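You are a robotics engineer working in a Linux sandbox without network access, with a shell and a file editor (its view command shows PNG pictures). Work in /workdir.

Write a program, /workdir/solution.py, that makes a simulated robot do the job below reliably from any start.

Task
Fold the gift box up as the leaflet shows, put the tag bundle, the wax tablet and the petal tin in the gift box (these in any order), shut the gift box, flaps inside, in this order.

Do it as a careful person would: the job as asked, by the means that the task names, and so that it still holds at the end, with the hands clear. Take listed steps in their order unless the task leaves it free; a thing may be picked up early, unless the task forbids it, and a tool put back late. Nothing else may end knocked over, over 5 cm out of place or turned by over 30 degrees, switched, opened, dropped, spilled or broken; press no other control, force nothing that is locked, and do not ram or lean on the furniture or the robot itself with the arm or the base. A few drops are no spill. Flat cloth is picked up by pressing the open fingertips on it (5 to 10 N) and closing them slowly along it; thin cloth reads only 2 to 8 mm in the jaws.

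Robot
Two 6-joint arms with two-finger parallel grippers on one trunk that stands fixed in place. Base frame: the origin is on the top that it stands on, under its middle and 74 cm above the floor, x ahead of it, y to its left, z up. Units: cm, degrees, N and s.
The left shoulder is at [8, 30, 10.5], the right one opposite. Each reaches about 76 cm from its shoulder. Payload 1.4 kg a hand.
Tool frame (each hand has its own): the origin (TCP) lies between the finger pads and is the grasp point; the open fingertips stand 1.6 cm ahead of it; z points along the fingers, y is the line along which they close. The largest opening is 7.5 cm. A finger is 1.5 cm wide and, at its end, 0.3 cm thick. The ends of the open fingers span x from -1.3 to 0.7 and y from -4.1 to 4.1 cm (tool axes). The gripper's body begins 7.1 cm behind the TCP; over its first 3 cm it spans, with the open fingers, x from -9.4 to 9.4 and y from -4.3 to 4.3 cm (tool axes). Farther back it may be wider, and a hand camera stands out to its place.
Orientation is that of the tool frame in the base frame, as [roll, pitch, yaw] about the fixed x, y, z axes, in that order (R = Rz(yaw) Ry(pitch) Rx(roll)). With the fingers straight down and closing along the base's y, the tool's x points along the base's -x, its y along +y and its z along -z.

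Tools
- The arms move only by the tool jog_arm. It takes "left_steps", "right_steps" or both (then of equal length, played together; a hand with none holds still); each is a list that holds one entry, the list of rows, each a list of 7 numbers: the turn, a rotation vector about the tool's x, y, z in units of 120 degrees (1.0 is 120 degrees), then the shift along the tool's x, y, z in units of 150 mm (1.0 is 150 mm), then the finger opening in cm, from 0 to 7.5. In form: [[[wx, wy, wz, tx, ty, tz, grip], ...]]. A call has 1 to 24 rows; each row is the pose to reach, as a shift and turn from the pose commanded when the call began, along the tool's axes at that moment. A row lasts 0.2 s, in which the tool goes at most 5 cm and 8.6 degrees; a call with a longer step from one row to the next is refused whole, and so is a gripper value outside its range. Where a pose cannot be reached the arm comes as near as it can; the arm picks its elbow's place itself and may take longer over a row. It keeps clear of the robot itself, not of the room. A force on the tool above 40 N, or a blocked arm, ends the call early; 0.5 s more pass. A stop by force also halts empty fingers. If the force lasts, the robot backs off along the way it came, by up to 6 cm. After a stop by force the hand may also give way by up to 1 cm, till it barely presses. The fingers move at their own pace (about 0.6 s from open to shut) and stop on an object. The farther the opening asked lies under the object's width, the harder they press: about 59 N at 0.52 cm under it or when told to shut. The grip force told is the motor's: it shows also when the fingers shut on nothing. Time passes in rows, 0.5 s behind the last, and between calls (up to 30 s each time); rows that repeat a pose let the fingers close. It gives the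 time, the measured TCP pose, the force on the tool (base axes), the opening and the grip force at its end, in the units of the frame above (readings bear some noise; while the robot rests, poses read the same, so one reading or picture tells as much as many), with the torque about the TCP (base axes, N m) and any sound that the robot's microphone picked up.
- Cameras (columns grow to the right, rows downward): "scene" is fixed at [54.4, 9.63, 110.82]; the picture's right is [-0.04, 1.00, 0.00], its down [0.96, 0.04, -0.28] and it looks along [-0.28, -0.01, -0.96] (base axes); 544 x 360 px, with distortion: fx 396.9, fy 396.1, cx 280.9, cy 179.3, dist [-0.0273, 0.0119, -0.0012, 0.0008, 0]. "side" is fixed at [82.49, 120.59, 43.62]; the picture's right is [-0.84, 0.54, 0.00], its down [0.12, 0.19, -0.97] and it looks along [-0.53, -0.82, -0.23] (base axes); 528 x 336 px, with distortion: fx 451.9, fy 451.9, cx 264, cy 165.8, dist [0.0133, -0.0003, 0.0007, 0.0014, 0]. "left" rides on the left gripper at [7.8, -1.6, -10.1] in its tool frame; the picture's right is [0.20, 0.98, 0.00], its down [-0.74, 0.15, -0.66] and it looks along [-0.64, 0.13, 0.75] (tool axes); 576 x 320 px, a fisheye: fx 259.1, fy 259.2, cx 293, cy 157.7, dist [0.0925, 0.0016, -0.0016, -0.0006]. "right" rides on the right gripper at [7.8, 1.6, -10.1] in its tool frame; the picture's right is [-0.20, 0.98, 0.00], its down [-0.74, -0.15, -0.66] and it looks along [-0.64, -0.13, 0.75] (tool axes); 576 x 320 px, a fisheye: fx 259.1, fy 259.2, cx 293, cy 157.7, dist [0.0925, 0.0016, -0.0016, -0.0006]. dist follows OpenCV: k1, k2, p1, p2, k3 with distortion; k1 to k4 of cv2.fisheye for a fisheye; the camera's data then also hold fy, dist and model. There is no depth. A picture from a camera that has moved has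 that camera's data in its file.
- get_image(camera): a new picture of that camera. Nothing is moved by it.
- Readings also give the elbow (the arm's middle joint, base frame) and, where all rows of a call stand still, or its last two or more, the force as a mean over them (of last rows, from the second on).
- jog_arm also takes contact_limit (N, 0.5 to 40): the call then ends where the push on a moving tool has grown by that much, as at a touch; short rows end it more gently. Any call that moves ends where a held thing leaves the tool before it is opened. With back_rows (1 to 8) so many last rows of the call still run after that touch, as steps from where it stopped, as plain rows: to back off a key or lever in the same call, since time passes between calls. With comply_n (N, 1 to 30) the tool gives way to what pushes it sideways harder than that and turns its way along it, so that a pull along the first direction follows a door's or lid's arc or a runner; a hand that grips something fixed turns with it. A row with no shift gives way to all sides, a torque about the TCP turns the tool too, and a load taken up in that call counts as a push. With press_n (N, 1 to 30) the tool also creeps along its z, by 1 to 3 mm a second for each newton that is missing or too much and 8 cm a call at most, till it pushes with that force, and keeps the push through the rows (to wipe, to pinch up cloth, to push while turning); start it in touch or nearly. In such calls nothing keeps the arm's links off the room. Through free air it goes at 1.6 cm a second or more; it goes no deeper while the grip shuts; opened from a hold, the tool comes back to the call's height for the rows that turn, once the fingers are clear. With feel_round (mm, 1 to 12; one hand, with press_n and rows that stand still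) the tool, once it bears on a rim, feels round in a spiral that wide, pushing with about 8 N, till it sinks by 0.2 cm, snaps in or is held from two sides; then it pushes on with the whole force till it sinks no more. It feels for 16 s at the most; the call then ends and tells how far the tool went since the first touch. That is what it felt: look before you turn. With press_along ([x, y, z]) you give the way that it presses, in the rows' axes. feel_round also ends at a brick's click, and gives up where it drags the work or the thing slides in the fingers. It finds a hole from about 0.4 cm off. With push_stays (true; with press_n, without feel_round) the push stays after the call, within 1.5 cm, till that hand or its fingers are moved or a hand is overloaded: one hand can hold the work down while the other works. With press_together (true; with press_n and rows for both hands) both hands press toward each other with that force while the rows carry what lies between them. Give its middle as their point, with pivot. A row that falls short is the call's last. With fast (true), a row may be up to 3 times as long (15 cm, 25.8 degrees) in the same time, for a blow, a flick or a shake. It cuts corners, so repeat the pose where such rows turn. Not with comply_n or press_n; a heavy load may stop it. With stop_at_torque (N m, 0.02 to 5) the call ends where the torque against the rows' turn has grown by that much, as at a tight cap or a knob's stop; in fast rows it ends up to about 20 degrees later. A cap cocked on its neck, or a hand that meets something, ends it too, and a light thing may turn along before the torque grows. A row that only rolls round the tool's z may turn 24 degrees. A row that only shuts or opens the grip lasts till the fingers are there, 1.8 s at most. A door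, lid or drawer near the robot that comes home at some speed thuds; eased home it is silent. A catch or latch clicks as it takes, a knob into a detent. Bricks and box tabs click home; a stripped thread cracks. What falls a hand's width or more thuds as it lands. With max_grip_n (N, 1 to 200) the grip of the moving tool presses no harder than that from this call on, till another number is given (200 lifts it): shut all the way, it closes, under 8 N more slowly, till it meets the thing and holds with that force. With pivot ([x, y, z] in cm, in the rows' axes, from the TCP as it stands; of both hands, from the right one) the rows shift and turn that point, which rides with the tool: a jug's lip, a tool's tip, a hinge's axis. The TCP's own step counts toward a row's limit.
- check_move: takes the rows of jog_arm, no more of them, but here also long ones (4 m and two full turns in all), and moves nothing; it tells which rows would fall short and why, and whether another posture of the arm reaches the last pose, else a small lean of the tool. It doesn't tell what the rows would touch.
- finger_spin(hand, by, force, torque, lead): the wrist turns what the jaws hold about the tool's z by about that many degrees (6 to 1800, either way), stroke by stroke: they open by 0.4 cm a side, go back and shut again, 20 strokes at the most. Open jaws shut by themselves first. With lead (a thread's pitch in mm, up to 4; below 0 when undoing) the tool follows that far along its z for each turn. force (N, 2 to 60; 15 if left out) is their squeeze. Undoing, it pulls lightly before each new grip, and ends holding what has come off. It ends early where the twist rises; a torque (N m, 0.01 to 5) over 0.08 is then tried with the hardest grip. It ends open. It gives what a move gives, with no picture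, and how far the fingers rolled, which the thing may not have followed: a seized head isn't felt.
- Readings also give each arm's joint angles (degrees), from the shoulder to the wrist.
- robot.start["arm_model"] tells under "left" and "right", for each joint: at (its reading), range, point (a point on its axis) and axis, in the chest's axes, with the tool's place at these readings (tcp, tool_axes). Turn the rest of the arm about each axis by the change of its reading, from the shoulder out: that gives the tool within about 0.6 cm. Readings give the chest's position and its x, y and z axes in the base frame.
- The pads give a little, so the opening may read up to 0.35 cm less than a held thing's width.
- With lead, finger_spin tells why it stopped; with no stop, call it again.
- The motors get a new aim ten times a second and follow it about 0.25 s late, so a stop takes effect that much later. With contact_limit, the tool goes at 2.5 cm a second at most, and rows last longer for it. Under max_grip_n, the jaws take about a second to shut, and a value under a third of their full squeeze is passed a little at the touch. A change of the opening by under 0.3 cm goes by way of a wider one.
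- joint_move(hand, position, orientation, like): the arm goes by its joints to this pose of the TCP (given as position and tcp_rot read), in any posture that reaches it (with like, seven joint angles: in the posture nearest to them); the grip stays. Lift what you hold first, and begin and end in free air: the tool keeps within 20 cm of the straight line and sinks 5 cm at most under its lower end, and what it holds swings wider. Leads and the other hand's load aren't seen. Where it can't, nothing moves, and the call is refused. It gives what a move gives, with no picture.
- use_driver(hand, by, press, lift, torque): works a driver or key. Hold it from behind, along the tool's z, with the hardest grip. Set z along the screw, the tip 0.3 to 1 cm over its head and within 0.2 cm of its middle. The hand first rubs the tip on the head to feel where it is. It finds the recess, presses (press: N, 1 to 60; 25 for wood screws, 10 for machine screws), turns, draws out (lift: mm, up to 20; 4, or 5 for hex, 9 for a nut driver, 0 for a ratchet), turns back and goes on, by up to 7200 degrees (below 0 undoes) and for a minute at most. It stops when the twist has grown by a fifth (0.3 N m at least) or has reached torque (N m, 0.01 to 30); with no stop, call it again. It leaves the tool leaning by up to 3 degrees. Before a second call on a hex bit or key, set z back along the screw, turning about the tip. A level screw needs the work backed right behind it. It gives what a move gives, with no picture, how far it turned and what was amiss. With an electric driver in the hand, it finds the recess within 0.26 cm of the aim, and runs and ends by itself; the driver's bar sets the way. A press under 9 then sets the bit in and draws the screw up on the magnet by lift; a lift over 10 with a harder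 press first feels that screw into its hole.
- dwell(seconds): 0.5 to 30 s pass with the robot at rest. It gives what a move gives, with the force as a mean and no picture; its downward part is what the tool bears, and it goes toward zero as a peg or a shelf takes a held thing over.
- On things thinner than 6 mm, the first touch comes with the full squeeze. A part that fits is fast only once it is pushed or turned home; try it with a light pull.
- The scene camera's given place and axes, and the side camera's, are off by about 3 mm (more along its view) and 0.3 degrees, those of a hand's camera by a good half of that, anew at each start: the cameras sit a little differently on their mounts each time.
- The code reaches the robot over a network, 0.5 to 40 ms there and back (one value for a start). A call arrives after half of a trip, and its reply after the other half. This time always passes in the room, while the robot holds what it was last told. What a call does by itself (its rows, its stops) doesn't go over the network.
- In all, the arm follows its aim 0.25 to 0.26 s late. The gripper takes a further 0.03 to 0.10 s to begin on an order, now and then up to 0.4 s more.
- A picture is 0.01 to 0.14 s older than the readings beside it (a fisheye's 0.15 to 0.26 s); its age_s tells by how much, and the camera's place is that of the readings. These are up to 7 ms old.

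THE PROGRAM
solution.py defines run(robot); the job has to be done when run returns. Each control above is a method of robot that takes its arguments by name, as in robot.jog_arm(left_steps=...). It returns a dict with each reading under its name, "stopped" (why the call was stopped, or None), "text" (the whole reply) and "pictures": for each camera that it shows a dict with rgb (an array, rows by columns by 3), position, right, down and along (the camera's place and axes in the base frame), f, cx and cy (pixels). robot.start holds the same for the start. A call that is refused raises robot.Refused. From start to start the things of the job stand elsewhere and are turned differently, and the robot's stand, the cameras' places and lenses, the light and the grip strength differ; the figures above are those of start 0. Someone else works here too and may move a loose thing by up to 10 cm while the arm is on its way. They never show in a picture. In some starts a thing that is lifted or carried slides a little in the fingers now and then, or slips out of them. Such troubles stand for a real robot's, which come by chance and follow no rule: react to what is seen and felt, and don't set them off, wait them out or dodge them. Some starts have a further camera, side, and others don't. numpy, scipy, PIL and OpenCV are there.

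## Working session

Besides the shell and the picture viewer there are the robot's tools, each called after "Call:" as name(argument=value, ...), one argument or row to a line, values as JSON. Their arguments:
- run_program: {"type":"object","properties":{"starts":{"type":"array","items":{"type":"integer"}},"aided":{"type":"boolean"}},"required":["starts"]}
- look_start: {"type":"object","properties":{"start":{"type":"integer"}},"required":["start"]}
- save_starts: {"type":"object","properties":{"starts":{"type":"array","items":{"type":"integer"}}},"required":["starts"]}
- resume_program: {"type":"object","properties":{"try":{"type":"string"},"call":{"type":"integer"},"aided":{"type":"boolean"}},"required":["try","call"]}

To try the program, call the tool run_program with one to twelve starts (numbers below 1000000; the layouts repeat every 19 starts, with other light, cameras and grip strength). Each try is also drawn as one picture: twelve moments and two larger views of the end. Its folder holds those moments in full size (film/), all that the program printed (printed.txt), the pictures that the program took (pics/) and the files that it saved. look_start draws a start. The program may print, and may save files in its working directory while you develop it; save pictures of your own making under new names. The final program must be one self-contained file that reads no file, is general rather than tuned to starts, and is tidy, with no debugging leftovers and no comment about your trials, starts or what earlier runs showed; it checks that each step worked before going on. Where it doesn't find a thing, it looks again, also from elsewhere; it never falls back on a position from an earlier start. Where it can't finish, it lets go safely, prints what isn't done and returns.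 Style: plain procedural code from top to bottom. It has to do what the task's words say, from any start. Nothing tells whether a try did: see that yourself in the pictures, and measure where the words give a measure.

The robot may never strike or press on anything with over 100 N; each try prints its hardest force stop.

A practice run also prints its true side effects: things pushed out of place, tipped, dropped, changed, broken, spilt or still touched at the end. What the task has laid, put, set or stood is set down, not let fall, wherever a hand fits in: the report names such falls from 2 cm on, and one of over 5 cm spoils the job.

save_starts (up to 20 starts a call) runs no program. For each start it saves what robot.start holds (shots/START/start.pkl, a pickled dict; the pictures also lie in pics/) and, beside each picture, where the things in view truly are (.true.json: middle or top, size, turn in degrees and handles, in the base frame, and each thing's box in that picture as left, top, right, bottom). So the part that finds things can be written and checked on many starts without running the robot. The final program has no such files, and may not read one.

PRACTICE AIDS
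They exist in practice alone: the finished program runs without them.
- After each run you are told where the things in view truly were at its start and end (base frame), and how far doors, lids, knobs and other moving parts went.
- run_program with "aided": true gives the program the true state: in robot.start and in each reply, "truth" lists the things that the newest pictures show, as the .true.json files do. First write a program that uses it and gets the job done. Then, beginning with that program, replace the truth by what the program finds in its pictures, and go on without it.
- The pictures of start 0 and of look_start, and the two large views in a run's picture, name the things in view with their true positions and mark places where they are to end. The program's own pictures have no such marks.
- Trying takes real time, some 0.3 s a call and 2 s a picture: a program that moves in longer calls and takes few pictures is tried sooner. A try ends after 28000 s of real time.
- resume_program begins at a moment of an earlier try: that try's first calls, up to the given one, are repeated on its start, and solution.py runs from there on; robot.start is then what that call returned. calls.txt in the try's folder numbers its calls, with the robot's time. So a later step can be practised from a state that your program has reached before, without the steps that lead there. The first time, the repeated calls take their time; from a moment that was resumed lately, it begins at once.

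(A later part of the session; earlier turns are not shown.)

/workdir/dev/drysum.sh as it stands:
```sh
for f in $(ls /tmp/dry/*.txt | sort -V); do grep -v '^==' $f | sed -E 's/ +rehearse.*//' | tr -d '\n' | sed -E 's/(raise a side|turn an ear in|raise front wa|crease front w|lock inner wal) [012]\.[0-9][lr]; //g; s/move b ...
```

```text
truly, at the end (base frame, cm): gift box middle [23.7, -11.3, 0.2], turned 1.0 degrees; tag bundle middle [29.5, -10.8, 1.1], turned 180.0 degrees; gift box inside top [23.7, -11.1, 0.3], turned 1.0 degrees; wax tablet middle [17.9, -11.0, 1.1], turned -2.0 degrees; petal tin middle [23.2, -10.7, 1.2], turned -104.0 degrees; gift box right front ear middle [30.3, -17.2, 2.3], turned to 89.5 degrees (shut 90.0, open 0.0); gift box wall top middle [23.8, -17.3, 4.5], turned to 87.5 degrees (shut 90.0, open 0.0); gift box right side middle [32.9, -11.2, 2.3], turned to 89.6 degrees (shut 90.0, open 0.0); gift box right lid wing middle [32.5, -10.7, 2.9], turned to 87.4 degrees (shut 90.0, open 0.0); gift box front wall middle [23.8, -17.6, 2.3], turned to 89.3 degrees (shut 90.0, open 0.0); gift box lid flap middle [23.8, -16.4, 2.8], turned to 86.6 degrees (shut 90.0, open 0.0); gift box inner wall middle [23.8, -16.9, 2.4], turned to 91.6 degrees (shut 90.0, open 0.0); gift box lid middle [23.7, -10.6, 4.5], turned to 92.8 degrees (shut 90.0, open 0.0); gift box left front ear middle [17.4, -17.3, 2.3], turned to 89.5 degrees (shut 90.0, open 0.0); gift box right back ear middle [30.4, -5.3, 2.3], turned to 89.3 degrees (shut 90.0, open 0.0); gift box back wall middle [23.7, -4.9, 2.3], turned to 87.0 degrees (shut 90.0, open 0.0)
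truly, parts that move: gift box right front ear turns from 90 (shut) to 0 (open) degrees: -0 at the start, -14.7 to 140.6 on the way, 89.5 at the end; gift box inner wall turns from 90 (shut) to 0 (open) degrees: -0 at the start, -2.8 to 109.7 on the way, 91.6 at the end; gift box right side turns from 90 (shut) to 0 (open) degrees: 0 at the start, 0 to 141.4 on the way, 89.6 at the end; gift box wall top turns from 90 (shut) to 0 (open) degrees: -0 at the start, -0 to 98.8 on the way, 87.5 at the end; gift box front wall turns from 90 (shut) to 0 (open) degrees: -0 at the start, -0.2 to 93.5 on the way, 89.3 at the end; gift box right back ear turns from 90 (shut) to 0 (open) degrees: 0 at the start, -14.7 to 140 on the way, 89.3 at the end; gift box left front ear turns from 90 (shut) to 0 (open) degrees: -0 at the start, -8.5 to 140.2 on the way, 89.5 at the end; gift box back wall turns from 90 (shut) to 0 (open) degrees: -0 at the start, -2.2 to 90.7 on the way, 87 at the end
Done: the gift box is folded, packed and shut.
cpu 431 calls 537 time 2105

start 107: the program ran to its end; ended at 1543 s after 559 calls; force stops 0; side effects: none; picture: runs/076_start107/film.png
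truly, at the start (base frame, cm): gift box middle [24.0, 2.7, 0.2], turned 124.0 degrees; tag bundle middle [46.6, -12.0, 0.8], turned -105.0 degrees; gift box inside top [23.8, 2.6, 0.3], turned 124.0 degrees; wax tablet middle [34.7, -14.6, 0.8], turned -45.0 degrees; petal tin middle [-0.7, 21.2, 0.9], turned 75.0 degrees; gift box right front ear middle [24.9, 16.9, 0.2], turned to -0.0 degrees (shut 90.0, open 0.0); gift box inner wall middle [35.1, 10.1, 0.2], turned to -0.0 degrees (shut 90.0, open 0.0); gift box wall top middle [33.1, 8.7, 0.2], turned to -0.0 degrees (shut 90.0, open 0.0); gift box front wall middle [31.0, 7.4, 0.2], turned to -0.0 degrees (shut 90.0, open 0.0); gift box left back ear middle [23.3, -11.3, 0.2], turned to 0.0 degrees (shut 90.0, open 0.0); gift box left side middle [30.2, -6.7, 0.2], turned to 0.0 degrees (shut 90.0, open 0.0); gift box left front ear middle [37.4, -1.9, 0.2], turned to -0.0 degrees (shut 90.0, open 0.0); gift box left lid wing middle [15.8, -15.0, 0.2], turned to 0.0 degrees (shut 90.0, open 0.0); gift box right side middle [17.7, 12.1, 0.2], turned to 0.0 degrees (shut 90.0, open 0.0); gift box back wall middle [17.0, -1.9, 0.2], turned to -0.0 degrees (shut 90.0, open 0.0); gift box right back ear middle [10.8, 7.5, 0.2], turned to 0.0 degrees (shut 90.0, open 0.0)
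truly, at the end (base frame, cm): gift box middle [23.9, -8.7, 0.2], turned -18.0 degrees; tag bundle middle [29.3, -9.4, 1.1], turned -19.0 degrees; gift box inside top [24.0, -8.5, 0.3], turned -18.0 degrees; wax tablet middle [18.1, -6.7, 1.1], turned -16.0 degrees; petal tin middle [23.2, -8.2, 1.2], turned 101.0 degrees; gift box right front ear middle [28.2, -16.3, 2.3], turned to 89.5 degrees (shut 90.0, open 0.0); gift box lid flap middle [29.6, 8.7, 11.4], turned to 71.3 degrees (shut 90.0, open 0.0); gift box right side middle [32.6, -11.5, 2.3], turned to 89.2 degrees (shut 90.0, open 0.0); gift box wall top middle [22.1, -14.3, 4.5], turned to 90.6 degrees (shut 90.0, open 0.0); gift box front wall middle [22.0, -14.6, 2.3], turned to 89.3 degrees (shut 90.0, open 0.0); gift box inner wall middle [22.2, -14.0, 2.3], turned to 88.4 degrees (shut 90.0, open 0.0); gift box lid middle [28.3, 4.8, 6.3], turned to -1.2 degrees (shut 90.0, open 0.0); gift box right back ear middle [32.2, -4.9, 2.3], turned to 84.5 degrees (shut 90.0, open 0.0); gift box right lid wing middle [36.5, 1.4, 7.7], turned to 84.7 degrees (shut 90.0, open 0.0); gift box left lid wing middle [19.7, 6.9, 7.8], turned to 85.5 degrees (shut 90.0, open 0.0); gift box left front ear middle [15.9, -12.3, 2.3], turned to 89.5 degrees (shut 90.0, open 0.0)
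truly, parts that move: gift box right front ear turns from 90 (shut) to 0 (open) degrees: -0 at the start, -5 to 139.8 on the way, 89.5 at the end; gift box inner wall turns from 90 (shut) to 0 (open) degrees: -0 at the start, -1 to 109.7 on the way, 88.4 at the end; gift box wall top turns from 90 (shut) to 0 (open) degrees: -0 at the start, -0 to 98.7 on the way, 90.6 at the end; gift box front wall turns from 90 (shut) to 0 (open) degrees: -0 at the start, -0.2 to 91.5 on the way, 89.3 at the end; gift box left back ear turns from 90 (shut) to 0 (open) degrees: 0 at the start, -17.9 to 139.5 on the way, 84.5 at the end; gift box left side turns from 90 (shut) to 0 (open) degrees: 0 at the start, 0 to 142.3 on the way, 89.2 at the end; gift box left front ear turns from 90 (shut) to 0 (open) degrees: -0 at the start, -17.9 to 139.7 on the way, 89.5 at the end; gift box left lid wing turns from 90 (shut) to 0 (open) degrees: 0 at the start, 0 to 143.3 on the way, 85.5 at the end
Not done: could not shut the lid.
cpu 479 calls 559 time 1543

start 109: the program ran to its end; ended at 1650 s after 604 calls; force stops 0; side effects: none; picture: runs/076_start109/film.png
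truly, at the start (base frame, cm): gift box middle [19.9, -7.8, 0.2], turned 82.0 degrees; tag bundle middle [18.0, -39.7, 0.8], turned -168.0 degrees; gift box inside top [19.7, -7.8, 0.3], turned 82.0 degrees; wax tablet middle [11.2, -56.9, 0.8], turned 171.0 degrees; petal tin middle [25.7, 15.8, 0.9], turned -46.0 degrees; gift box left front ear middle [26.7, -20.3, 0.2], turned to -0.0 degrees (shut 90.0, open 0.0); gift box inner wall middle [33.1, -9.8, 0.2], turned to -0.0 degrees (shut 90.0, open 0.0); gift box wall top middle [30.7, -9.4, 0.2], turned to -0.0 degrees (shut 90.0, open 0.0); gift box front wall middle [28.2, -9.0, 0.2], turned to -0.0 degrees (shut 90.0, open 0.0); gift box left side middle [18.2, -19.0, 0.2], turned to 0.0 degrees (shut 90.0, open 0.0); gift box right front ear middle [30.1, 2.1, 0.2], turned to -0.0 degrees (shut 90.0, open 0.0); gift box right side middle [21.5, 3.4, 0.2], turned to 0.0 degrees (shut 90.0, open 0.0); gift box left back ear middle [9.9, -17.7, 0.2], turned to 0.0 degrees (shut 90.0, open 0.0); gift box right back ear middle [13.3, 4.6, 0.2], turned to 0.0 degrees (shut 90.0, open 0.0); gift box back wall middle [11.5, -6.6, 0.2], turned to -0.0 degrees (shut 90.0, open 0.0); gift box left lid wing middle [1.9, -15.5, 0.2], turned to 0.0 degrees (shut 90.0, open 0.0)
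truly, at the end (base frame, cm): gift box middle [23.5, -12.3, 0.2], turned 1.0 degrees; tag bundle middle [29.1, -11.6, 1.1], turned 0.0 degrees; gift box inside top [23.5, -12.1, 0.3], turned 1.0 degrees; wax tablet middle [17.7, -12.0, 1.1], turned -1.0 degrees; petal tin middle [23.2, -11.8, 1.2], turned -56.0 degrees; gift box right front ear middle [30.0, -18.2, 2.3], turned to 89.5 degrees (shut 90.0, open 0.0); gift box wall top middle [23.6, -18.3, 4.5], turned to 87.0 degrees (shut 90.0, open 0.0); gift box right side middle [32.7, -12.2, 2.3], turned to 89.8 degrees (shut 90.0, open 0.0); gift box right lid wing middle [32.3, -11.7, 2.6], turned to 87.5 degrees (shut 90.0, open 0.0); gift box front wall middle [23.6, -18.6, 2.3], turned to 89.3 degrees (shut 90.0, open 0.0); gift box inner wall middle [23.6, -17.9, 2.4], turned to 92.0 degrees (shut 90.0, open 0.0); gift box lid flap middle [23.6, -17.4, 2.3], turned to 84.5 degrees (shut 90.0, open 0.0); gift box lid middle [23.5, -11.6, 4.2], turned to 95.0 degrees (shut 90.0, open 0.0); gift box right back ear middle [30.2, -6.3, 2.3], turned to 89.3 degrees (shut 90.0, open 0.0); gift box left front ear middle [17.1, -18.3, 2.3], turned to 89.5 degrees (shut 90.0, open 0.0); gift box back wall middle [23.5, -5.9, 2.3], turned to 87.2 degrees (shut 90.0, open 0.0)
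truly, parts that move: gift box left front ear turns from 90 (shut) to 0 (open) degrees: -0 at the start, -10.5 to 140.1 on the way, 89.5 at the end; gift box inner wall turns from 90 (shut) to 0 (open) degrees: -0 at the start, -1.5 to 110.9 on the way, 92 at the end; gift box wall top turns from 90 (shut) to 0 (open) degrees: -0 at the start, -0 to 98.9 on the way, 87 at the end; gift box front wall turns from 90 (shut) to 0 (open) degrees: -0 at the start, -0.2 to 92.8 on the way, 89.3 at the end; gift box left side turns from 90 (shut) to 0 (open) degrees: 0 at the start, 0 to 139.4 on the way, 89.8 at the end; gift box right front ear turns from 90 (shut) to 0 (open) degrees: -0 at the start, -10.4 to 140.1 on the way, 89.5 at the end; gift box right side turns from 90 (shut) to 0 (open) degrees: 0 at the start, 0 to 139.3 on the way, 89.8 at the end; gift box left back ear turns from 90 (shut) to 0 (open) degrees: 0 at the start, -10.5 to 140.2 on the way, 89.3 at the end
Done: the gift box is folded, packed and shut.
cpu 457 calls 604 time 1650
```

```bash
cd /workdir; sh dev/drysum.sh | grep -c DONE; sh dev/drysum.sh | grep -v DONE | grep . ; grep -n "lock the inner" runs/076_start102/diag.txt | head; awk '/PLAN lock the inner/{f=1} f' runs/076_start102/diag.txt | cut -c1-230 | head -150
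```

```text
18
raise a side inf;move petal1.0l; mv 0.8l; raise a side inf;mv 0.9l; press tabs hom 1.2r; B 1.9l; press tabs hom 1.3r; W inf;mv 0.5r; W 2.2l; W 2.1l; F inf;mv 0.4r; F 2.8l; press tabs hom 0.4r; put wax inf; get wax 2.5r; put wax 1.5r; put tag 2.8r; make room for  0.5r; put petal inf;mv 0.8r; put petal 5.1l; get petal 1.8l; put petal inf;mv 0.4r; put petal inf; get petal 0.5l; put petal inf;mv 0.8r; put petal 4.9l; shu
128:PLAN lock the inner wall 2.21 | l az-90 dip66 cam90 palm 0.4 fingers 1.4 | r az8 dip50 cam-90 | gap 2.4
154:[306] after lock the inner wall: box(-0.1 0.1 0.0) FE+=90 FE-=90 BE+=81 BE-=83 S+=89 S-=89 FW=89 WT=80 IW=98
PLAN lock the inner wall 2.21 | l az-90 dip66 cam90 palm 0.4 fingers 1.4 | r az8 dip50 cam-90 | gap 2.4
[277] see  0.94 sll(0.1 0.0 0.5) slr(-0.0 0.0 -0.0) ERR box(0.03 -0.08 0.2) IW -9/1 WT 58/47
[279]   4: FE+=92 FE-=94 FW=86 WT=56 IW=2 | l tip(6.8 1.7 6.9) d(-0.4 -0.2 0.2) F(8 -4 3) w4.99
[280]   5: FE+=101 FE-=101 S-=82 FW=92 WT=58 IW=9 | l tip(5.9 1.7 6.2) d(0.1 -0.2 0.5) F(7 -3 6) w4.97
[281]   6: FE+=99 FE-=99 S+=88 S-=88 WT=82 IW=12 | l tip(5.1 1.9 4.6) d(-0.0 -0.0 -0.2) F(5 -4 6) w4.57
[282]   7: FE+=94 FE-=94 S+=91 S-=91 FW=91 WT=98 IW=16 | l tip(4.8 2.1 3.3) d(-0.3 0.3 -0.4) F(-0 -1 9) w3.73
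[283]   8: IW=21 | l tip(4.9 2.2 3.1) d(-0.1 0.3 -0.3) F(3 -5 7) w3.47
   [284] stopped in row 1 (left hand): the held thing left the tool; the commanded pose is now the measured one
[285]   9: FE+=91 FE-=91 IW=32 | l tip(5.0 2.2 2.6) d(0.0 0.3 -0.2) F(2 -2 7) w3.24
   [286] stopped in row 2 (left hand): the held thing left the tool; the commanded pose is now the measured one
[287]   10: FE+=90 FE-=90 IW=48 | l tip(5.0 2.2 1.4) d(-0.0 0.4 -0.5) F(-0 -0 6) w3.13
[288]   11: S+=90 WT=94 IW=64 | l tip(5.5 2.2 1.4) d(0.2 0.3 0.0) F(-3 3 4) w2.27
[289]   12: S+=89 S-=89 WT=80 IW=83 | l tip(5.6 2.1 1.5) d(0.1 0.2 0.5) F(-5 4 1) w1.87
[290]   13: WT=70 IW=110 | l tip(6.2 2.2 1.6) d(0.3 0.3 0.4) F(-7 6 -1) w0.88
[291]   14: | l tip(6.0 2.1 1.6) d(0.5 0.2 0.4) F(5 1 6) w0.88
[292]   15: | l tip(6.3 2.3 1.6) d(-0.0 0.4 0.4) F(-6 5 -1) w0.88
[293]   16: FW=90 IW=108 | l tip(6.0 2.0 1.5) d(0.2 0.1 0.3) F(4 -2 2) w1.18
   [294] heard: click, click
[294]   17: WT=81 IW=100 | l tip(6.0 2.2 0.3) d(0.2 0.3 -0.4) F(1 1 12) w0.94
[295]   18: | l tip(6.2 2.4 0.2) d(0.1 0.6 -0.3) F(-4 3 15) w0.93
[296]   19: | l tip(6.1 2.0 0.6) d(0.3 0.1 0.1) F(5 -1 0) w0.93
[297]   37: IW=98 | l tip(5.6 1.9 1.0) d(-0.2 0.1 -0.3) F(0 0 -4) w3.04
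[298]   38: | l tip(6.1 1.9 7.1) d(0.3 -0.0 0.1) F(-0 -0 -3) w3.04
[299]   43: | l tip(6.3 1.7 9.3) d(0.5 -0.2 0.3) F(-0 -1 -2) w3.04
   resync right [-0.05  0.12  0.12  1.65  0.98 -0.71]
[306] see FW,WT,IW,BE+,BE- 0.97 FW=89 WT=87 IW=92 BE+=81 BE-=84 sll(-0.1 -0.1 0.3) slr(-0.0 0.1 0.2) ERR box(0.13 -0.05 -0.0) WT 87/80 IW 92/98
[306] after lock the inner wall: box(-0.1 0.1 0.0) FE+=90 FE-=90 BE+=81 BE-=83 S+=89 S-=89 FW=89 WT=80 IW=98
PLAN press the tabs home 1.22 | l az-90 dip66 cam180 | r az85 dip75 cam-175 | gap 3.4
[311] see  0.97 sll(-0.0 -0.1 0.4) slr(-0.0 -0.1 0.0) ERR box(0.19 -0.07 -0.1) WT 87/80 IW 92/98
[313]   2: box(-0.2 0.1 0.1) | l tip(6.0 2.1 6.4) d(0.1 0.2 0.4) F(1 -1 2)
[314]   3: box(-0.2 0.1 0.1) | l tip(5.8 1.9 5.1) d(-0.1 -0.0 0.5) F(1 1 2)
[315]   4: box(-0.2 0.1 -0.1) WT=89 IW=90 | l tip(5.7 2.7 3.4) d(-0.2 0.8 -1.1) F(1 -3 26)
[316]   5: box(-0.2 0.1 -0.1) | l tip(6.1 1.8 5.1) d(0.2 -0.1 0.5) F(-2 1 -4)
[317]   6: box(-0.2 0.1 -0.1) | l tip(6.3 1.9 8.1) d(0.4 0.0 0.1) F(0 -1 -3)
[323] see FW,WT,IW 0.93 FW=89 WT=87 IW=92 sll(-0.1 -0.1 0.5) slr(0.1 -0.1 0.3) ERR box(0.20 0.05 0.1)
[323] after press the tabs home: box(-0.2 -0.1 -0.1) FE+=90 FE-=90 BE+=81 BE-=83 S+=89 S-=89 FW=89 WT=90 IW=89
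PLAN raise the back wall 1.66 | l az-90 dip75 cam90 joints 1.0 | r az-3 dip67 cam173 joints 1.2 | gap 17.7
[326] see  0.99 sll(-0.0 0.1 0.1) ERR box(0.07 -0.04 0.2)
[327]   2: | l tip(5.9 -0.2 2.8) d(-0.1 -0.2 0.5) F(-1 1 3) w2.19
[328]   3: box(-0.2 0.0 -0.0) IW=91 | l tip(6.2 -0.0 2.8) d(0.1 -0.0 0.5) F(-0 -1 3) w0.91
[329]   8: box(-3.3 -0.3 -5.1) tilt59 BE+=87 BE-=87 FW=91 BW=59 | l tip(0.6 -0.3 12.2) d(-0.3 -0.7 -0.1) F(-1 -2 10) w1.46
[331]   13: box(0.6 0.8 -0.6) tilt1 BE+=83 BE-=84 WT=64 IW=116 BW=28 | l tip(6.1 0.0 3.3) d(0.8 0.7 1.0) F(-6 6 1) w0.89
[332]   14: box(0.5 0.6 -0.6) tilt5 FW=84 WT=60 IW=77 BW=27 LID=-0 | l tip(5.8 -0.3 2.8) d(0.4 0.2 0.5) F(2 -0 4) w2.77
[333]   15: box(0.1 0.4 -1.9) tilt16 FE+=85 FE-=85 S+=86 S-=86 FW=55 WT=54 IW=62 | l tip(5.8 -0.3 8.3) d(-0.0 -0.2 -0.0) F(1 1 -3) w2.75
   resync left [-0.35  0.1  -0.81 -0.28 -1.31 -0.01]
   share 0.69
   share 0.48
   share 0.83
[337] see BW,LID 0.83 BW=20 LID=-13 moved(1.9 0.1 -2.8) sll(-0.1 0.1 -0.5) ERR box(1.58 -0.18 -1.2) FE+ 90/84 FE- 90/84 IW 92/62 WT 87/54 FW 89/54
[337] after raise the back wall: box(-1.6 0.1 1.2) FE+=84 FE-=84 BE+=83 BE-=84 S+=86 S-=86 FW=54 WT=54 IW=62 W-=1
PLAN raise the back wall 1.66 | l az-90 dip60 cam90 | r az-0 dip67 cam176 joints 1.2 | gap 23.1
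   share 0.68
   share 0.65
   share 0.65
[340] see  0.94 moved(-1.3 0.2 1.2) sll(0.0 0.0 0.2) ERR box(0.26 0.00 0.1) IW 92/62 WT 83/54 FE+ 90/84 FE- 90/84
[341]   2: box(-1.0 -0.1 0.6) tilt26 BW=25 | l tip(6.8 -0.5 2.3) d(-0.1 -0.5 -0.0) F(-1 1 2) w2.23
   [342] heard: thud
[342]   3: box(8.9 20.2 -100.5) tilt27 | l tip(20.6 0.2 2.1) d(0.1 -0.4 -0.2) F(-1 -5 -1) w0.23
   FAILED
   share 0.00
   share 0.20
   share 0.18
   share 0.20
[348] see UNSEEN BW,LID 0.00 BW=25 LID=-0 sll(0.0 0.0 0.0) ERR box(21.07 -4.50 101.5)
   resync left [-0.69 -0.36 -1.28  1.26 -2.83 -0.88]
   resync left [-0.62 -0.25  0.35 -1.68  0.29  1.39]
   resync right [-0.14 -0.47  0.56  1.2   1.17  1.19]
   share 0.00
   share 0.13
   share 0.15
   share 0.14
[370] see UNSEEN BW,LID 0.00 BW=25 LID=-0 ERR box(21.07 -4.50 101.5)
   resync right [-0.04 -0.33 -0.59 -1.79  0.99 -0.4 ]
   resync right [-0.12 -0.24  0.65  1.27  1.37  1.1 ]
   share 0.00
   share 0.06
   share 0.10
   share 0.05
[391] see UNSEEN BW,LID 0.00 BW=25 LID=-0 ERR box(21.07 -4.50 101.5)
[391] after raise the back wall: box(8.6 19.8 -101.5)
Not done: could not see what came of trying to raise the back wall.
cpu 565 calls 391 time 1629
```

```bash
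cd /workdir; awk '/PLAN put the petal tin/{f=1} f' runs/076_start107/diag.txt | cut -c1-260 | tail -70
```

```text
PLAN put the petal tin in inf
PLAN get the petal tin into the open 2.21 | l az135 dip80 cam-115 joints 0.9 itself 0.8 | r az128 dip75 cam-63 | gap 23.6
   resync left [ 0.35  0.04 -0.73  0.35  1.25  0.28]
[496] see pet 0.93 sll(0.0 0.0 0.0) ERR box(-0.24 0.10 -0.1) pet(-0.6 0.3 54)
[497]   3: box(0.2 -0.1 0.1) | l tip(-9.5 -30.9 1.8) d(0.3 0.2 0.1) F(1 -3 13)
[498]   7: box(0.2 -0.1 0.0) | l tip(-6.7 -18.8 1.7) d(-0.3 -0.2 0.1) F(-1 -4 6)
[499]   9: box(0.2 -0.1 0.0) | l tip(-6.1 -18.5 6.8) d(0.3 0.1 0.1) F(-1 2 -3)
[502] see pet 0.94 sll(-0.1 -0.1 -0.2) ERR box(-0.21 0.11 0.1) pet(-0.4 -0.5 30)
[502] after get the petal tin into the open: box(0.2 -0.1 -0.1) FE+=90 BE+=84 S+=89 FW=89 WT=90 IW=89 BW=38 FLAP=71 W+=85 W-=86
PLAN put the petal tin in 1.14 | l az45 dip90 cam-135 itself 0.7 | r az128 dip75 cam-63 | gap 12.4
[505] see pet 0.94 sll(-0.4 -0.4 -0.3) ERR box(-0.17 0.20 -0.2) pet(-0.4 -0.3 15)
PLAN   anew inf
PLAN put the petal tin in 0.92 | l az75 dip90 cam-105 | r az128 dip75 cam-63 | gap 12.3
[509] see pet 0.95 sll(-0.3 -0.3 -0.3) ERR box(-0.19 0.13 -0.1) pet(-0.4 -0.3 13)
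[510]   2: box(0.2 -0.1 0.1) | l tip(-7.5 -19.8 0.3) d(0.2 0.1 -0.1) F(1 -1 4) w7.20
[511]   3: box(0.2 -0.1 0.1) | l tip(-7.6 -19.7 0.4) d(0.1 0.3 0.0) F(3 2 1) w4.46
[512]   12: box(0.2 -0.1 0.0) | l tip(-0.6 -0.7 5.8) d(-0.1 0.0 0.1) F(-4 -7 -3) w4.46
[513]   14: box(0.2 -0.1 0.0) | l tip(-0.3 -0.8 0.5) d(0.2 -0.0 -0.2) F(-1 1 3) w4.46
[514]   15: box(0.2 -0.1 0.0) | l tip(-0.5 -0.6 0.6) d(-0.0 0.2 -0.1) F(3 3 -1) w5.12
[515]   16: box(0.2 -0.1 0.0) | l tip(-0.4 -0.6 7.5) d(0.1 0.2 -0.1) F(-1 1 -2) w5.12
[518] see pet 0.94 sll(-0.2 -0.2 -0.4) ERR box(-0.22 0.12 -0.1) pet(-0.5 -0.1 -1)
[518] after put the petal tin in: box(0.2 -0.1 0.1) FE+=90 BE+=84 S+=89 FW=89 WT=90 IW=89 BW=38 FLAP=71 W+=85 W-=86
PLAN shut the lid 15.08 | l az19 dip36 cam-78 | r az-180 dip68 cam90 walls 0.2 | gap 0.3
   rehearse [23. -9.] -90 [0.1] [0.7]
PLAN move the box within reach 0.42 | r az90 dip90 cam-90 | l az121 dip73 cam-64 joints 1.4 | gap 25.5
[521] see  0.94 slr(0.2 -0.0 -0.0) ERR box(-0.24 0.13 -0.1)
[522]   2: box(0.1 -0.2 -0.2) | r tip(5.3 0.1 4.1) d(-0.5 -0.1 1.9) F(1 2 22) w2.21
[523]   3: box(-0.2 -0.3 -0.3) | r tip(5.9 0.1 4.1) d(-0.2 -0.2 1.9) F(1 3 22) w0.52
   FAILED
[529] see box 0.95 slr(-0.0 0.1 -0.0) ERR box(-0.27 0.13 0.2)
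[529] after move the box within reach: box(0.3 -0.1 -0.2) FE+=90 BE+=85 S+=89 FW=89 WT=90 IW=89 BW=39 FLAP=71 W+=85 W-=86
PLAN shut the lid 14.70 | l az19 dip36 cam-78 | r az-180 dip68 cam90 walls 0.5 | gap 0.3
   rehearse [23. -9.] -90 [0.2] [0.7]
PLAN move the box within reach 0.69 | r az90 dip75 cam-90 | l az120 dip73 cam-64 joints 1.4 | gap 23.0
[532] see  0.95 slr(0.2 -0.0 -0.1) ERR box(-0.27 0.09 0.2)
[533]   2: box(0.2 -0.1 -0.1) FW=91 | r tip(4.9 0.2 4.5) d(-0.8 0.0 2.2) F(1 1 23) w2.16
[534]   3: box(-0.2 -0.1 0.4) | r tip(5.7 0.2 4.5) d(-0.4 0.1 2.2) F(2 0 24) w0.47
   FAILED
[540] see box 0.95 slr(0.3 -0.0 -0.3) ERR box(-0.30 0.12 -0.1)
[540] after move the box within reach: box(0.3 -0.1 0.1) FE+=90 BE+=85 S+=89 FW=89 WT=90 IW=89 BW=39 FLAP=71 W+=85 W-=86
PLAN shut the lid 14.56 | l az19 dip36 cam-78 | r az-180 dip68 cam90 walls 0.8 | gap 0.3
   rehearse [23. -9.] -90 [0.3] [0.7]
PLAN move the box within reach 0.92 | r az90 dip90 cam-90 | l az120 dip73 cam-65 joints 1.4 | gap 24.5
[543] see  0.94 slr(0.2 -0.0 -0.0) ERR box(-0.25 0.09 -0.0)
[544]   2: box(0.2 -0.1 0.0) FW=91 | r tip(4.9 0.1 4.3) d(-0.8 -0.0 2.0) F(1 4 23) w2.18
[545]   3: box(-0.1 -0.3 0.3) | r tip(5.7 0.1 4.2) d(-0.3 -0.1 2.0) F(2 3 21) w0.62
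[546]   9: box(2.2 4.3 8.7) tilt4 FW=89 | r tip(6.7 0.3 4.1) d(-2.5 -1.2 1.9) F(1 -5 18) w0.24
   FAILED
[552] see box 0.96 moved(4.9 5.1 11.7) slr(0.1 -0.0 0.1) ERR box(-0.22 0.19 0.2)
[552] after move the box within reach: box(0.2 -0.2 -0.2) FE+=90 FE-=90 BE+=84 S+=89 FW=89 WT=91 IW=88 LID=-1 FLAP=71 W+=85 W-=86
PLAN shut the lid 3.10 | l az19 dip36 cam-78 | r az180 dip68 cam-90 walls 0.0 | gap 1.7
[557] see  0.93 sll(-0.1 -0.0 0.0) slr(-0.0 0.1 0.1) ERR box(-0.06 0.20 0.0)
PLAN   anew inf
PLAN shut the lid inf
Not done: could not shut the lid.
cpu 479 calls 559 time 1543
```

```bash
cd /workdir; for d in runs/076_* runs/073_*; do echo "== $d"; awk '/^PLAN raise the back wall [0-9]/{f=1} f{print} /after raise the back wall/{f=0}' $d/diag.txt | grep -E "PLAN|  8:| 13:|after" | sed 's/| r az.*gap/../; s/| l az[-0-9]* dip[0-9]* cam[-0-9]* *| gap.*//' | cut -c1-170; done
```

```text
== runs/076_start100
PLAN raise the back wall 1.95 | l az-90 dip60 cam90 .. 20.9
[302]   8: box(-3.9 -1.2 -3.7) tilt74 BE+=88 BE-=88 FW=91 BW=74 | l tip(-0.5 0.1 12.3) d(-0.8 -1.1 -0.2) F(-3 -0 13) w0.96
[304]   13: box(0.0 -0.2 0.1) BE+=84 BE-=84 FW=89 WT=86 IW=94 BW=37 | l tip(6.0 0.1 2.3) d(0.1 -0.1 0.1) F(-7 2 -1) w0.86
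[309] after raise the back wall: FE+=90 FE-=90 BE+=84 BE-=84 S+=89 S-=89 FW=89 WT=86 IW=93
== runs/076_start101
PLAN raise the back wall 1.71 | l az-90 dip75 cam90 joints 1.2 itself 1.1 .. 17.1
[330]   8: box(-1.3 -0.6 -3.0) tilt88 BE+=89 BE-=89 FW=91 WT=85 IW=96 BW=88 | l tip(-1.8 -0.2 12.4) d(-0.6 -0.8 0.1) F(-3 -2 12) w0.91
[332]   13: box(-0.1 0.0 1.3) tilt1 BE+=85 BE-=85 FW=90 BW=44 | l tip(6.1 -0.0 2.5) d(0.1 0.1 0.2) F(-5 6 -1) w0.91
[337] after raise the back wall: box(-0.0 0.3 0.3) FE+=90 FE-=90 BE+=85 BE-=85 S+=89 S-=89 FW=89 WT=84 IW=95
== runs/076_start102
PLAN raise the back wall 1.66 | l az-90 dip75 cam90 joints 1.0 .. 17.7
[329]   8: box(-3.3 -0.3 -5.1) tilt59 BE+=87 BE-=87 FW=91 BW=59 | l tip(0.6 -0.3 12.2) d(-0.3 -0.7 -0.1) F(-1 -2 10) w1.46
[331]   13: box(0.6 0.8 -0.6) tilt1 BE+=83 BE-=84 WT=64 IW=116 BW=28 | l tip(6.1 0.0 3.3) d(0.8 0.7 1.0) F(-6 6 1) w0.89
[337] after raise the back wall: box(-1.6 0.1 1.2) FE+=84 FE-=84 BE+=83 BE-=84 S+=86 S-=86 FW=54 WT=54 IW=62 W-=1
PLAN raise the back wall 1.66 | l az-90 dip60 cam90 .. 23.1
[391] after raise the back wall: box(8.6 19.8 -101.5)
== runs/076_start103
PLAN raise the back wall 1.93 | l az-90 dip60 cam90 itself 1.1 .. 21.6
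[317]   8: box(-4.5 -1.4 -5.0) tilt69 BE+=88 BE-=88 FW=91 WT=91 IW=90 BW=69 | l tip(0.0 0.4 12.3) d(-0.8 -1.1 -0.2) F(-3 0 13) w1.17
[319]   13: box(-0.0 -0.3 0.6) BE+=84 BE-=84 FW=90 WT=81 IW=100 BW=34 | l tip(6.0 0.3 2.5) d(0.1 -0.0 0.2) F(-5 4 -0) w0.85
[324] after raise the back wall: FE+=90 FE-=90 BE+=84 BE-=84 S+=89 S-=89 FW=89 WT=80 IW=99
== runs/076_start104
PLAN raise the back wall 1.87 | l az-90 dip60 cam90 itself 1.3 .. 21.5
[313]   8: box(-6.8 -1.0 -4.4) tilt75 BE+=88 BE-=88 FW=91 BW=75 | l tip(-0.2 0.1 12.4) d(-0.7 -0.9 -0.1) F(-3 1 12) w1.00
[315]   13: box(-0.3 0.2 0.2) BE+=84 BE-=84 FW=89 WT=89 IW=92 BW=37 | l tip(6.1 0.2 2.0) d(-0.1 0.4 -0.3) F(-5 4 -2) w0.91
[320] after raise the back wall: box(-0.0 0.2 -0.0) FE+=90 FE-=90 BE+=84 BE-=84 S+=89 S-=89 FW=89 WT=88 IW=91
== runs/076_start107
PLAN raise the back wall 1.77 | l az-90 dip45 cam90 joints 0.4 .. 25.2
[335]   8: box(-5.0 -0.8 -7.5) tilt88 BE+=89 BE-=89 FW=91 WT=89 IW=92 BW=88 | l tip(-1.7 0.0 12.4) d(-1.3 -0.7 0.1) F(-2 -1 11) w0.91
[337]   13: box(-0.2 0.1 0.5) tilt1 BE+=85 BE-=85 FW=89 BW=43 | l tip(6.2 0.5 2.1) d(0.1 0.7 -0.2) F(-4 4 -1) w0.89
[342] after raise the back wall: box(-0.2 0.0 -0.2) FE+=90 FE-=90 BE+=85 BE-=85 S+=89 S-=89 FW=89 WT=88 IW=91 BW=43
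== runs/076_start109
PLAN raise the back wall 1.97 | l az-90 dip60 cam90 itself 1.0 .. 22.2
[350]   8: box(-4.1 -1.1 -5.2) tilt73 BE+=88 BE-=88 FW=91 WT=86 IW=94 BW=74 | l tip(-0.5 0.1 12.1) d(-0.9 -1.0 -0.3) F(-3 1 13) w1.03
[352]   13: box(-0.2 -0.1 -0.2) tilt1 BE+=84 BE-=84 FW=90 WT=84 IW=97 BW=36 | l tip(6.2 0.2 2.5) d(0.1 0.1 0.2) F(-4 4 -2) w0.91
[357] after raise the back wall: FE+=90 FE-=90 BE+=84 BE-=84 S+=89 S-=89 FW=89 WT=83 IW=96
== runs/076_start95
PLAN raise the back wall 1.07 | l az-90 dip60 cam90 joints 1.2 .. 20.7
[293]   8: box(-7.2 -0.8 -2.4) tilt84 BE+=89 BE-=89 FW=91 WT=89 IW=92 BW=84 | l tip(-1.7 0.3 13.3) d(-0.5 -0.5 1.0) F(-4 1 17) w0.99
[295]   13: box(0.2 -0.5 0.5) BE+=85 BE-=85 WT=87 IW=93 BW=42 | l tip(6.1 0.5 2.6) d(0.4 0.1 0.3) F(-7 4 -2) w0.94
[300] after raise the back wall: box(0.2 -0.2 -0.1) FE+=90 FE-=90 BE+=85 BE-=85 S+=89 S-=89 FW=89 WT=86 IW=92
== runs/076_start96
PLAN raise the back wall 1.56 | l az-90 dip75 cam90 joints 1.4 .. 17.3
[334]   8: box(-0.5 -0.6 -4.0) tilt88 BE+=89 BE-=89 FW=91 WT=79 IW=101 BW=89 | l tip(-2.4 -0.2 12.4) d(-0.5 -0.6 0.1) F(-2 -1 13) w0.89
[336]   13: BE+=85 BE-=85 IW=102 BW=42 | l tip(6.2 0.2 2.8) d(0.2 0.2 0.5) F(-5 6 -2) w0.90
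[341] after raise the back wall: box(-0.1 0.2 0.2) FE+=90 FE-=90 BE+=85 BE-=85 S+=89 S-=89 FW=89 WT=78 IW=101
== runs/076_start97
PLAN raise the back wall 1.77 | l az-90 dip60 cam90 .. 23.6
[320]   8: box(-6.7 -1.0 -3.9) tilt71 BE+=88 BE-=88 FW=91 BW=71 | l tip(-0.2 0.1 12.6) d(-0.5 -0.8 0.1) F(-3 1 15) w1.17
[322]   13: box(0.2 0.0 0.3) BE+=84 BE-=84 FW=89 WT=88 IW=93 BW=35 | l tip(5.9 0.1 2.3) d(0.2 0.2 -0.0) F(-6 3 -2) w0.90
[327] after raise the back wall: box(-0.1 0.0 -0.0) FE+=90 FE-=90 BE+=84 BE-=84 S+=89 S-=89 FW=89 WT=87 IW=92
== runs/076_start98
PLAN raise the back wall 1.98 | l az-90 dip45 cam90 joints 0.4 .. 24.3
[337]   8: box(-1.9 -1.5 -6.2) tilt88 BE+=89 BE-=89 FW=91 WT=86 IW=95 BW=88 | l tip(-1.6 0.3 12.4) d(-1.0 -1.2 0.1) F(-2 -3 12) w0.93
[339]   13: box(0.0 -0.4 0.4) tilt1 BE+=85 BE-=85 FW=90 BW=43 | l tip(6.1 0.4 2.2) d(0.2 0.0 -0.1) F(-2 -1 3) w0.90
[344] after raise the back wall: FE+=90 FE-=90 BE+=85 BE-=85 S+=89 S-=89 FW=89 WT=84 IW=95 BW=43 W-=1
== runs/076_start99
PLAN raise the back wall 1.45 | l az-90 dip75 cam90 .. 17.2
[334]   8: box(-1.7 -0.8 -3.7) tilt82 BE+=89 BE-=89 FW=91 WT=88 IW=93 BW=83 | l tip(-1.4 -0.2 12.7) d(-0.6 -0.9 0.4) F(-4 -1 14) w1.07
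[336]   13: box(0.1 -0.2 1.3) tilt1 BE+=85 BE-=85 FW=89 WT=87 IW=94 BW=40 | l tip(6.1 0.0 2.5) d(0.3 -0.0 0.2) F(-6 5 -1) w0.91
[341] after raise the back wall: FE+=90 FE-=90 BE+=85 BE-=85 S+=89 S-=89 FW=89 WT=86 IW=93
== runs/073_start73
PLAN raise the back wall 1.68 | l az-90 dip75 cam90 joints 1.2 itself 1.3 .. 16.0
[325]   8: box(-0.6 -0.9 -4.7) tilt90 BE+=90 BE-=90 FW=91 WT=81 IW=99 BW=90 | l tip(-2.3 0.1 12.4) d(-0.4 -0.6 0.1) F(-2 -2 13) w0.90
[327]   13: box(-0.2 0.3 -0.2) BE+=85 BE-=85 BW=44 | l tip(6.2 0.3 2.7) d(0.2 0.6 0.4) F(-7 5 0) w0.90
[332] after raise the back wall: box(-0.2 0.0 0.3) FE+=90 FE-=90 BE+=85 BE-=85 S+=89 S-=89 FW=89 WT=81 IW=98
== runs/073_start74
PLAN raise the back wall 1.53 | l az-90 dip75 cam90 itself 1.5 .. 17.2
[314]   8: box(-1.9 -1.1 -3.3) tilt84 BE+=89 BE-=89 FW=91 BW=85 | l tip(-1.1 0.3 12.9) d(-0.5 -0.8 0.6) F(-4 -1 16) w0.99
[316]   13: box(-0.2 -0.4 0.7) tilt1 BE+=85 BE-=85 FW=89 WT=89 IW=91 BW=42 | l tip(6.2 0.2 2.4) d(0.1 -0.1 0.1) F(-6 5 -2) w0.91
[321] after raise the back wall: box(-0.2 0.1 0.2) FE+=90 FE-=90 BE+=85 BE-=85 S+=89 S-=89 FW=89 WT=88 IW=91
== runs/073_start75
PLAN raise the back wall 1.66 | l az-90 dip75 cam90 joints 1.4 itself 1.2 .. 17.2
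[332]   8: box(-0.6 -0.7 -3.9) tilt89 BE+=90 BE-=90 FW=91 WT=83 IW=98 BW=89 | l tip(-2.2 -0.3 12.9) d(-0.4 -0.9 0.5) F(-3 -2 13) w0.91
[334]   13: box(0.3 -0.1 0.2) tilt1 BE+=85 BE-=85 BW=43 | l tip(6.0 -0.1 3.0) d(0.4 -0.2 0.7) F(-4 4 -1) w0.90
[339] after raise the back wall: box(-0.1 0.2 -0.0) FE+=90 FE-=90 BE+=85 BE-=85 S+=89 S-=89 FW=89 WT=82 IW=97
== runs/073_start78
PLAN raise the back wall 1.80 | l az-90 dip60 cam90 .. 23.2
[313]   8: box(-6.1 -1.2 -4.0) tilt73 BE+=88 BE-=88 FW=91 WT=92 IW=88 BW=74 | l tip(-0.7 0.4 12.5) d(-0.5 -0.8 0.1) F(-3 1 14) w1.01
[315]   13: box(0.1 -0.2 -0.3) tilt1 BE+=84 BE-=84 FW=89 WT=88 IW=93 BW=36 | l tip(5.9 0.4 2.5) d(0.1 0.1 0.2) F(-6 3 -1) w0.88
[320] after raise the back wall: box(-0.1 -0.0 -0.1) FE+=90 FE-=90 BE+=84 BE-=84 S+=89 S-=89 FW=89 WT=87 IW=92
== runs/073_start79
== runs/073_start80
PLAN raise the back wall 1.48 | l az-90 dip60 cam90 joints 0.4 .. 23.7
[327]   8: box(-7.2 -0.6 -3.6) tilt87 BE+=89 BE-=89 FW=91 WT=85 IW=96 BW=87 | l tip(-1.9 -0.3 12.6) d(-0.7 -0.7 0.3) F(-4 -1 14) w0.91
[329]   13: box(0.0 -0.2 0.4) tilt1 BE+=85 BE-=85 FW=90 BW=43 | l tip(6.2 0.1 2.4) d(0.3 -0.0 0.1) F(-7 3 -0) w0.90
[334] after raise the back wall: box(-0.2 0.2 -0.1) FE+=90 FE-=90 BE+=85 BE-=85 S+=89 S-=89 FW=89 WT=84 IW=95
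== runs/073_start82
PLAN raise the back wall 1.64 | l az-90 dip75 cam90 joints 1.3 itself 1.3 .. 16.8
[300]   8: box(-1.8 -0.9 -3.5) tilt86 BE+=89 BE-=89 FW=91 WT=84 IW=97 BW=86 | l tip(-1.5 0.1 12.4) d(-0.9 -0.8 0.1) F(-3 -2 14) w0.94
[302]   13: box(-0.2 -0.3 0.9) tilt1 BE+=85 BE-=85 FW=90 BW=42 | l tip(6.1 0.3 2.3) d(-0.0 0.1 0.0) F(-5 4 -1) w0.92
[307] after raise the back wall: FE+=90 FE-=90 BE+=85 BE-=85 S+=89 S-=89 FW=89 WT=82 IW=96
== runs/073_start86
PLAN raise the back wall 1.71 | l az-90 dip75 cam90 joints 1.1 itself 1.2 .. 16.9
[297]   8: box(-0.8 -0.7 -2.9) tilt89 BE+=89 BE-=89 FW=91 WT=81 IW=99 BW=89 | l tip(-2.2 -0.2 12.4) d(-0.6 -0.8 0.1) F(-3 -1 13) w0.92
[299]   13: box(0.2 -0.1 1.6) tilt1 BE+=85 BE-=85 FW=90 BW=44 | l tip(5.9 -0.1 2.6) d(0.2 -0.0 0.3) F(-3 3 -1) w0.91
[304] after raise the back wall: box(0.0 0.3 0.4) FE+=90 FE-=90 BE+=85 BE-=85 S+=89 S-=89 FW=89 WT=80 IW=99
== runs/073_start87
PLAN raise the back wall 1.71 | l az-90 dip75 cam90 joints 0.9 .. 16.3
[320]   8: box(-0.8 -0.4 -3.0) tilt89 BE+=90 BE-=90 FW=91 WT=78 IW=102 BW=89 | l tip(-2.1 -0.4 12.4) d(-0.4 -0.7 0.1) F(-2 -2 12) w0.89
[322]   13: box(0.0 -0.2 1.0) tilt1 BE+=85 BE-=85 BW=44 | l tip(6.2 -0.0 2.9) d(0.3 -0.2 0.6) F(-6 4 -1) w0.88
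[327] after raise the back wall: box(0.0 0.2 0.4) FE+=90 FE-=90 BE+=85 BE-=85 S+=89 S-=89 FW=90 WT=78 IW=101
== runs/073_start88
PLAN raise the back wall 1.67 | l az-90 dip45 cam90 joints 0.6 .. 23.8
[306]   8: box(-3.5 -1.0 -5.9) tilt91 BE+=90 BE-=90 FW=91 WT=82 IW=98 BW=91 | l tip(-2.8 -0.0 12.2) d(-0.8 -0.8 -0.1) F(-3 -1 19) w0.94
[308]   13: box(0.2 -0.0 -0.2) BE+=85 BE-=85 WT=81 IW=100 BW=44 | l tip(5.9 0.1 2.8) d(0.3 0.0 0.5) F(1 0 4) w0.90
[313] after raise the back wall: box(0.1 0.2 -0.3) FE+=90 FE-=90 BE+=85 S+=89 S-=89 FW=89 WT=81 IW=98 BW=44
== runs/073_start89
PLAN raise the back wall 1.49 | l az-90 dip75 cam90 joints 1.3 .. 16.7
[334]   8: box(-1.3 -0.6 -4.5) tilt89 BE+=90 BE-=90 FW=91 WT=87 IW=94 BW=90 | l tip(-1.8 -0.4 12.6) d(-0.6 -0.9 0.3) F(-3 -0 14) w0.92
[336]   13: box(-0.3 0.2 1.2) BE+=85 BE-=85 BW=44 | l tip(6.4 -0.1 2.6) d(0.2 0.2 0.3) F(-7 7 -1) w0.91
[341] after raise the back wall: box(-0.1 0.3 0.2) FE+=90 FE-=90 BE+=85 BE-=85 S+=89 S-=89 FW=89 WT=86 IW=93
== runs/073_start91
PLAN raise the back wall 1.53 | l az-90 dip75 cam90 joints 0.3 itself 1.3 .. 20.3
[286]   8: box(-6.8 -0.7 -3.8) tilt89 BE+=89 BE-=89 FW=91 WT=88 IW=93 BW=89 | l tip(-1.9 -0.1 12.4) d(-0.3 -0.7 0.1) F(-5 2 27) w0.93
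[288]   13: box(-0.2 -0.0 0.1) BE+=85 BE-=85 BW=44 | l tip(6.2 0.3 2.3) d(0.2 0.2 0.0) F(-7 4 -2) w0.89
[293] after raise the back wall: FE+=90 FE-=90 BE+=85 BE-=85 S+=89 S-=89 FW=89 WT=86 IW=92 BW=44
```

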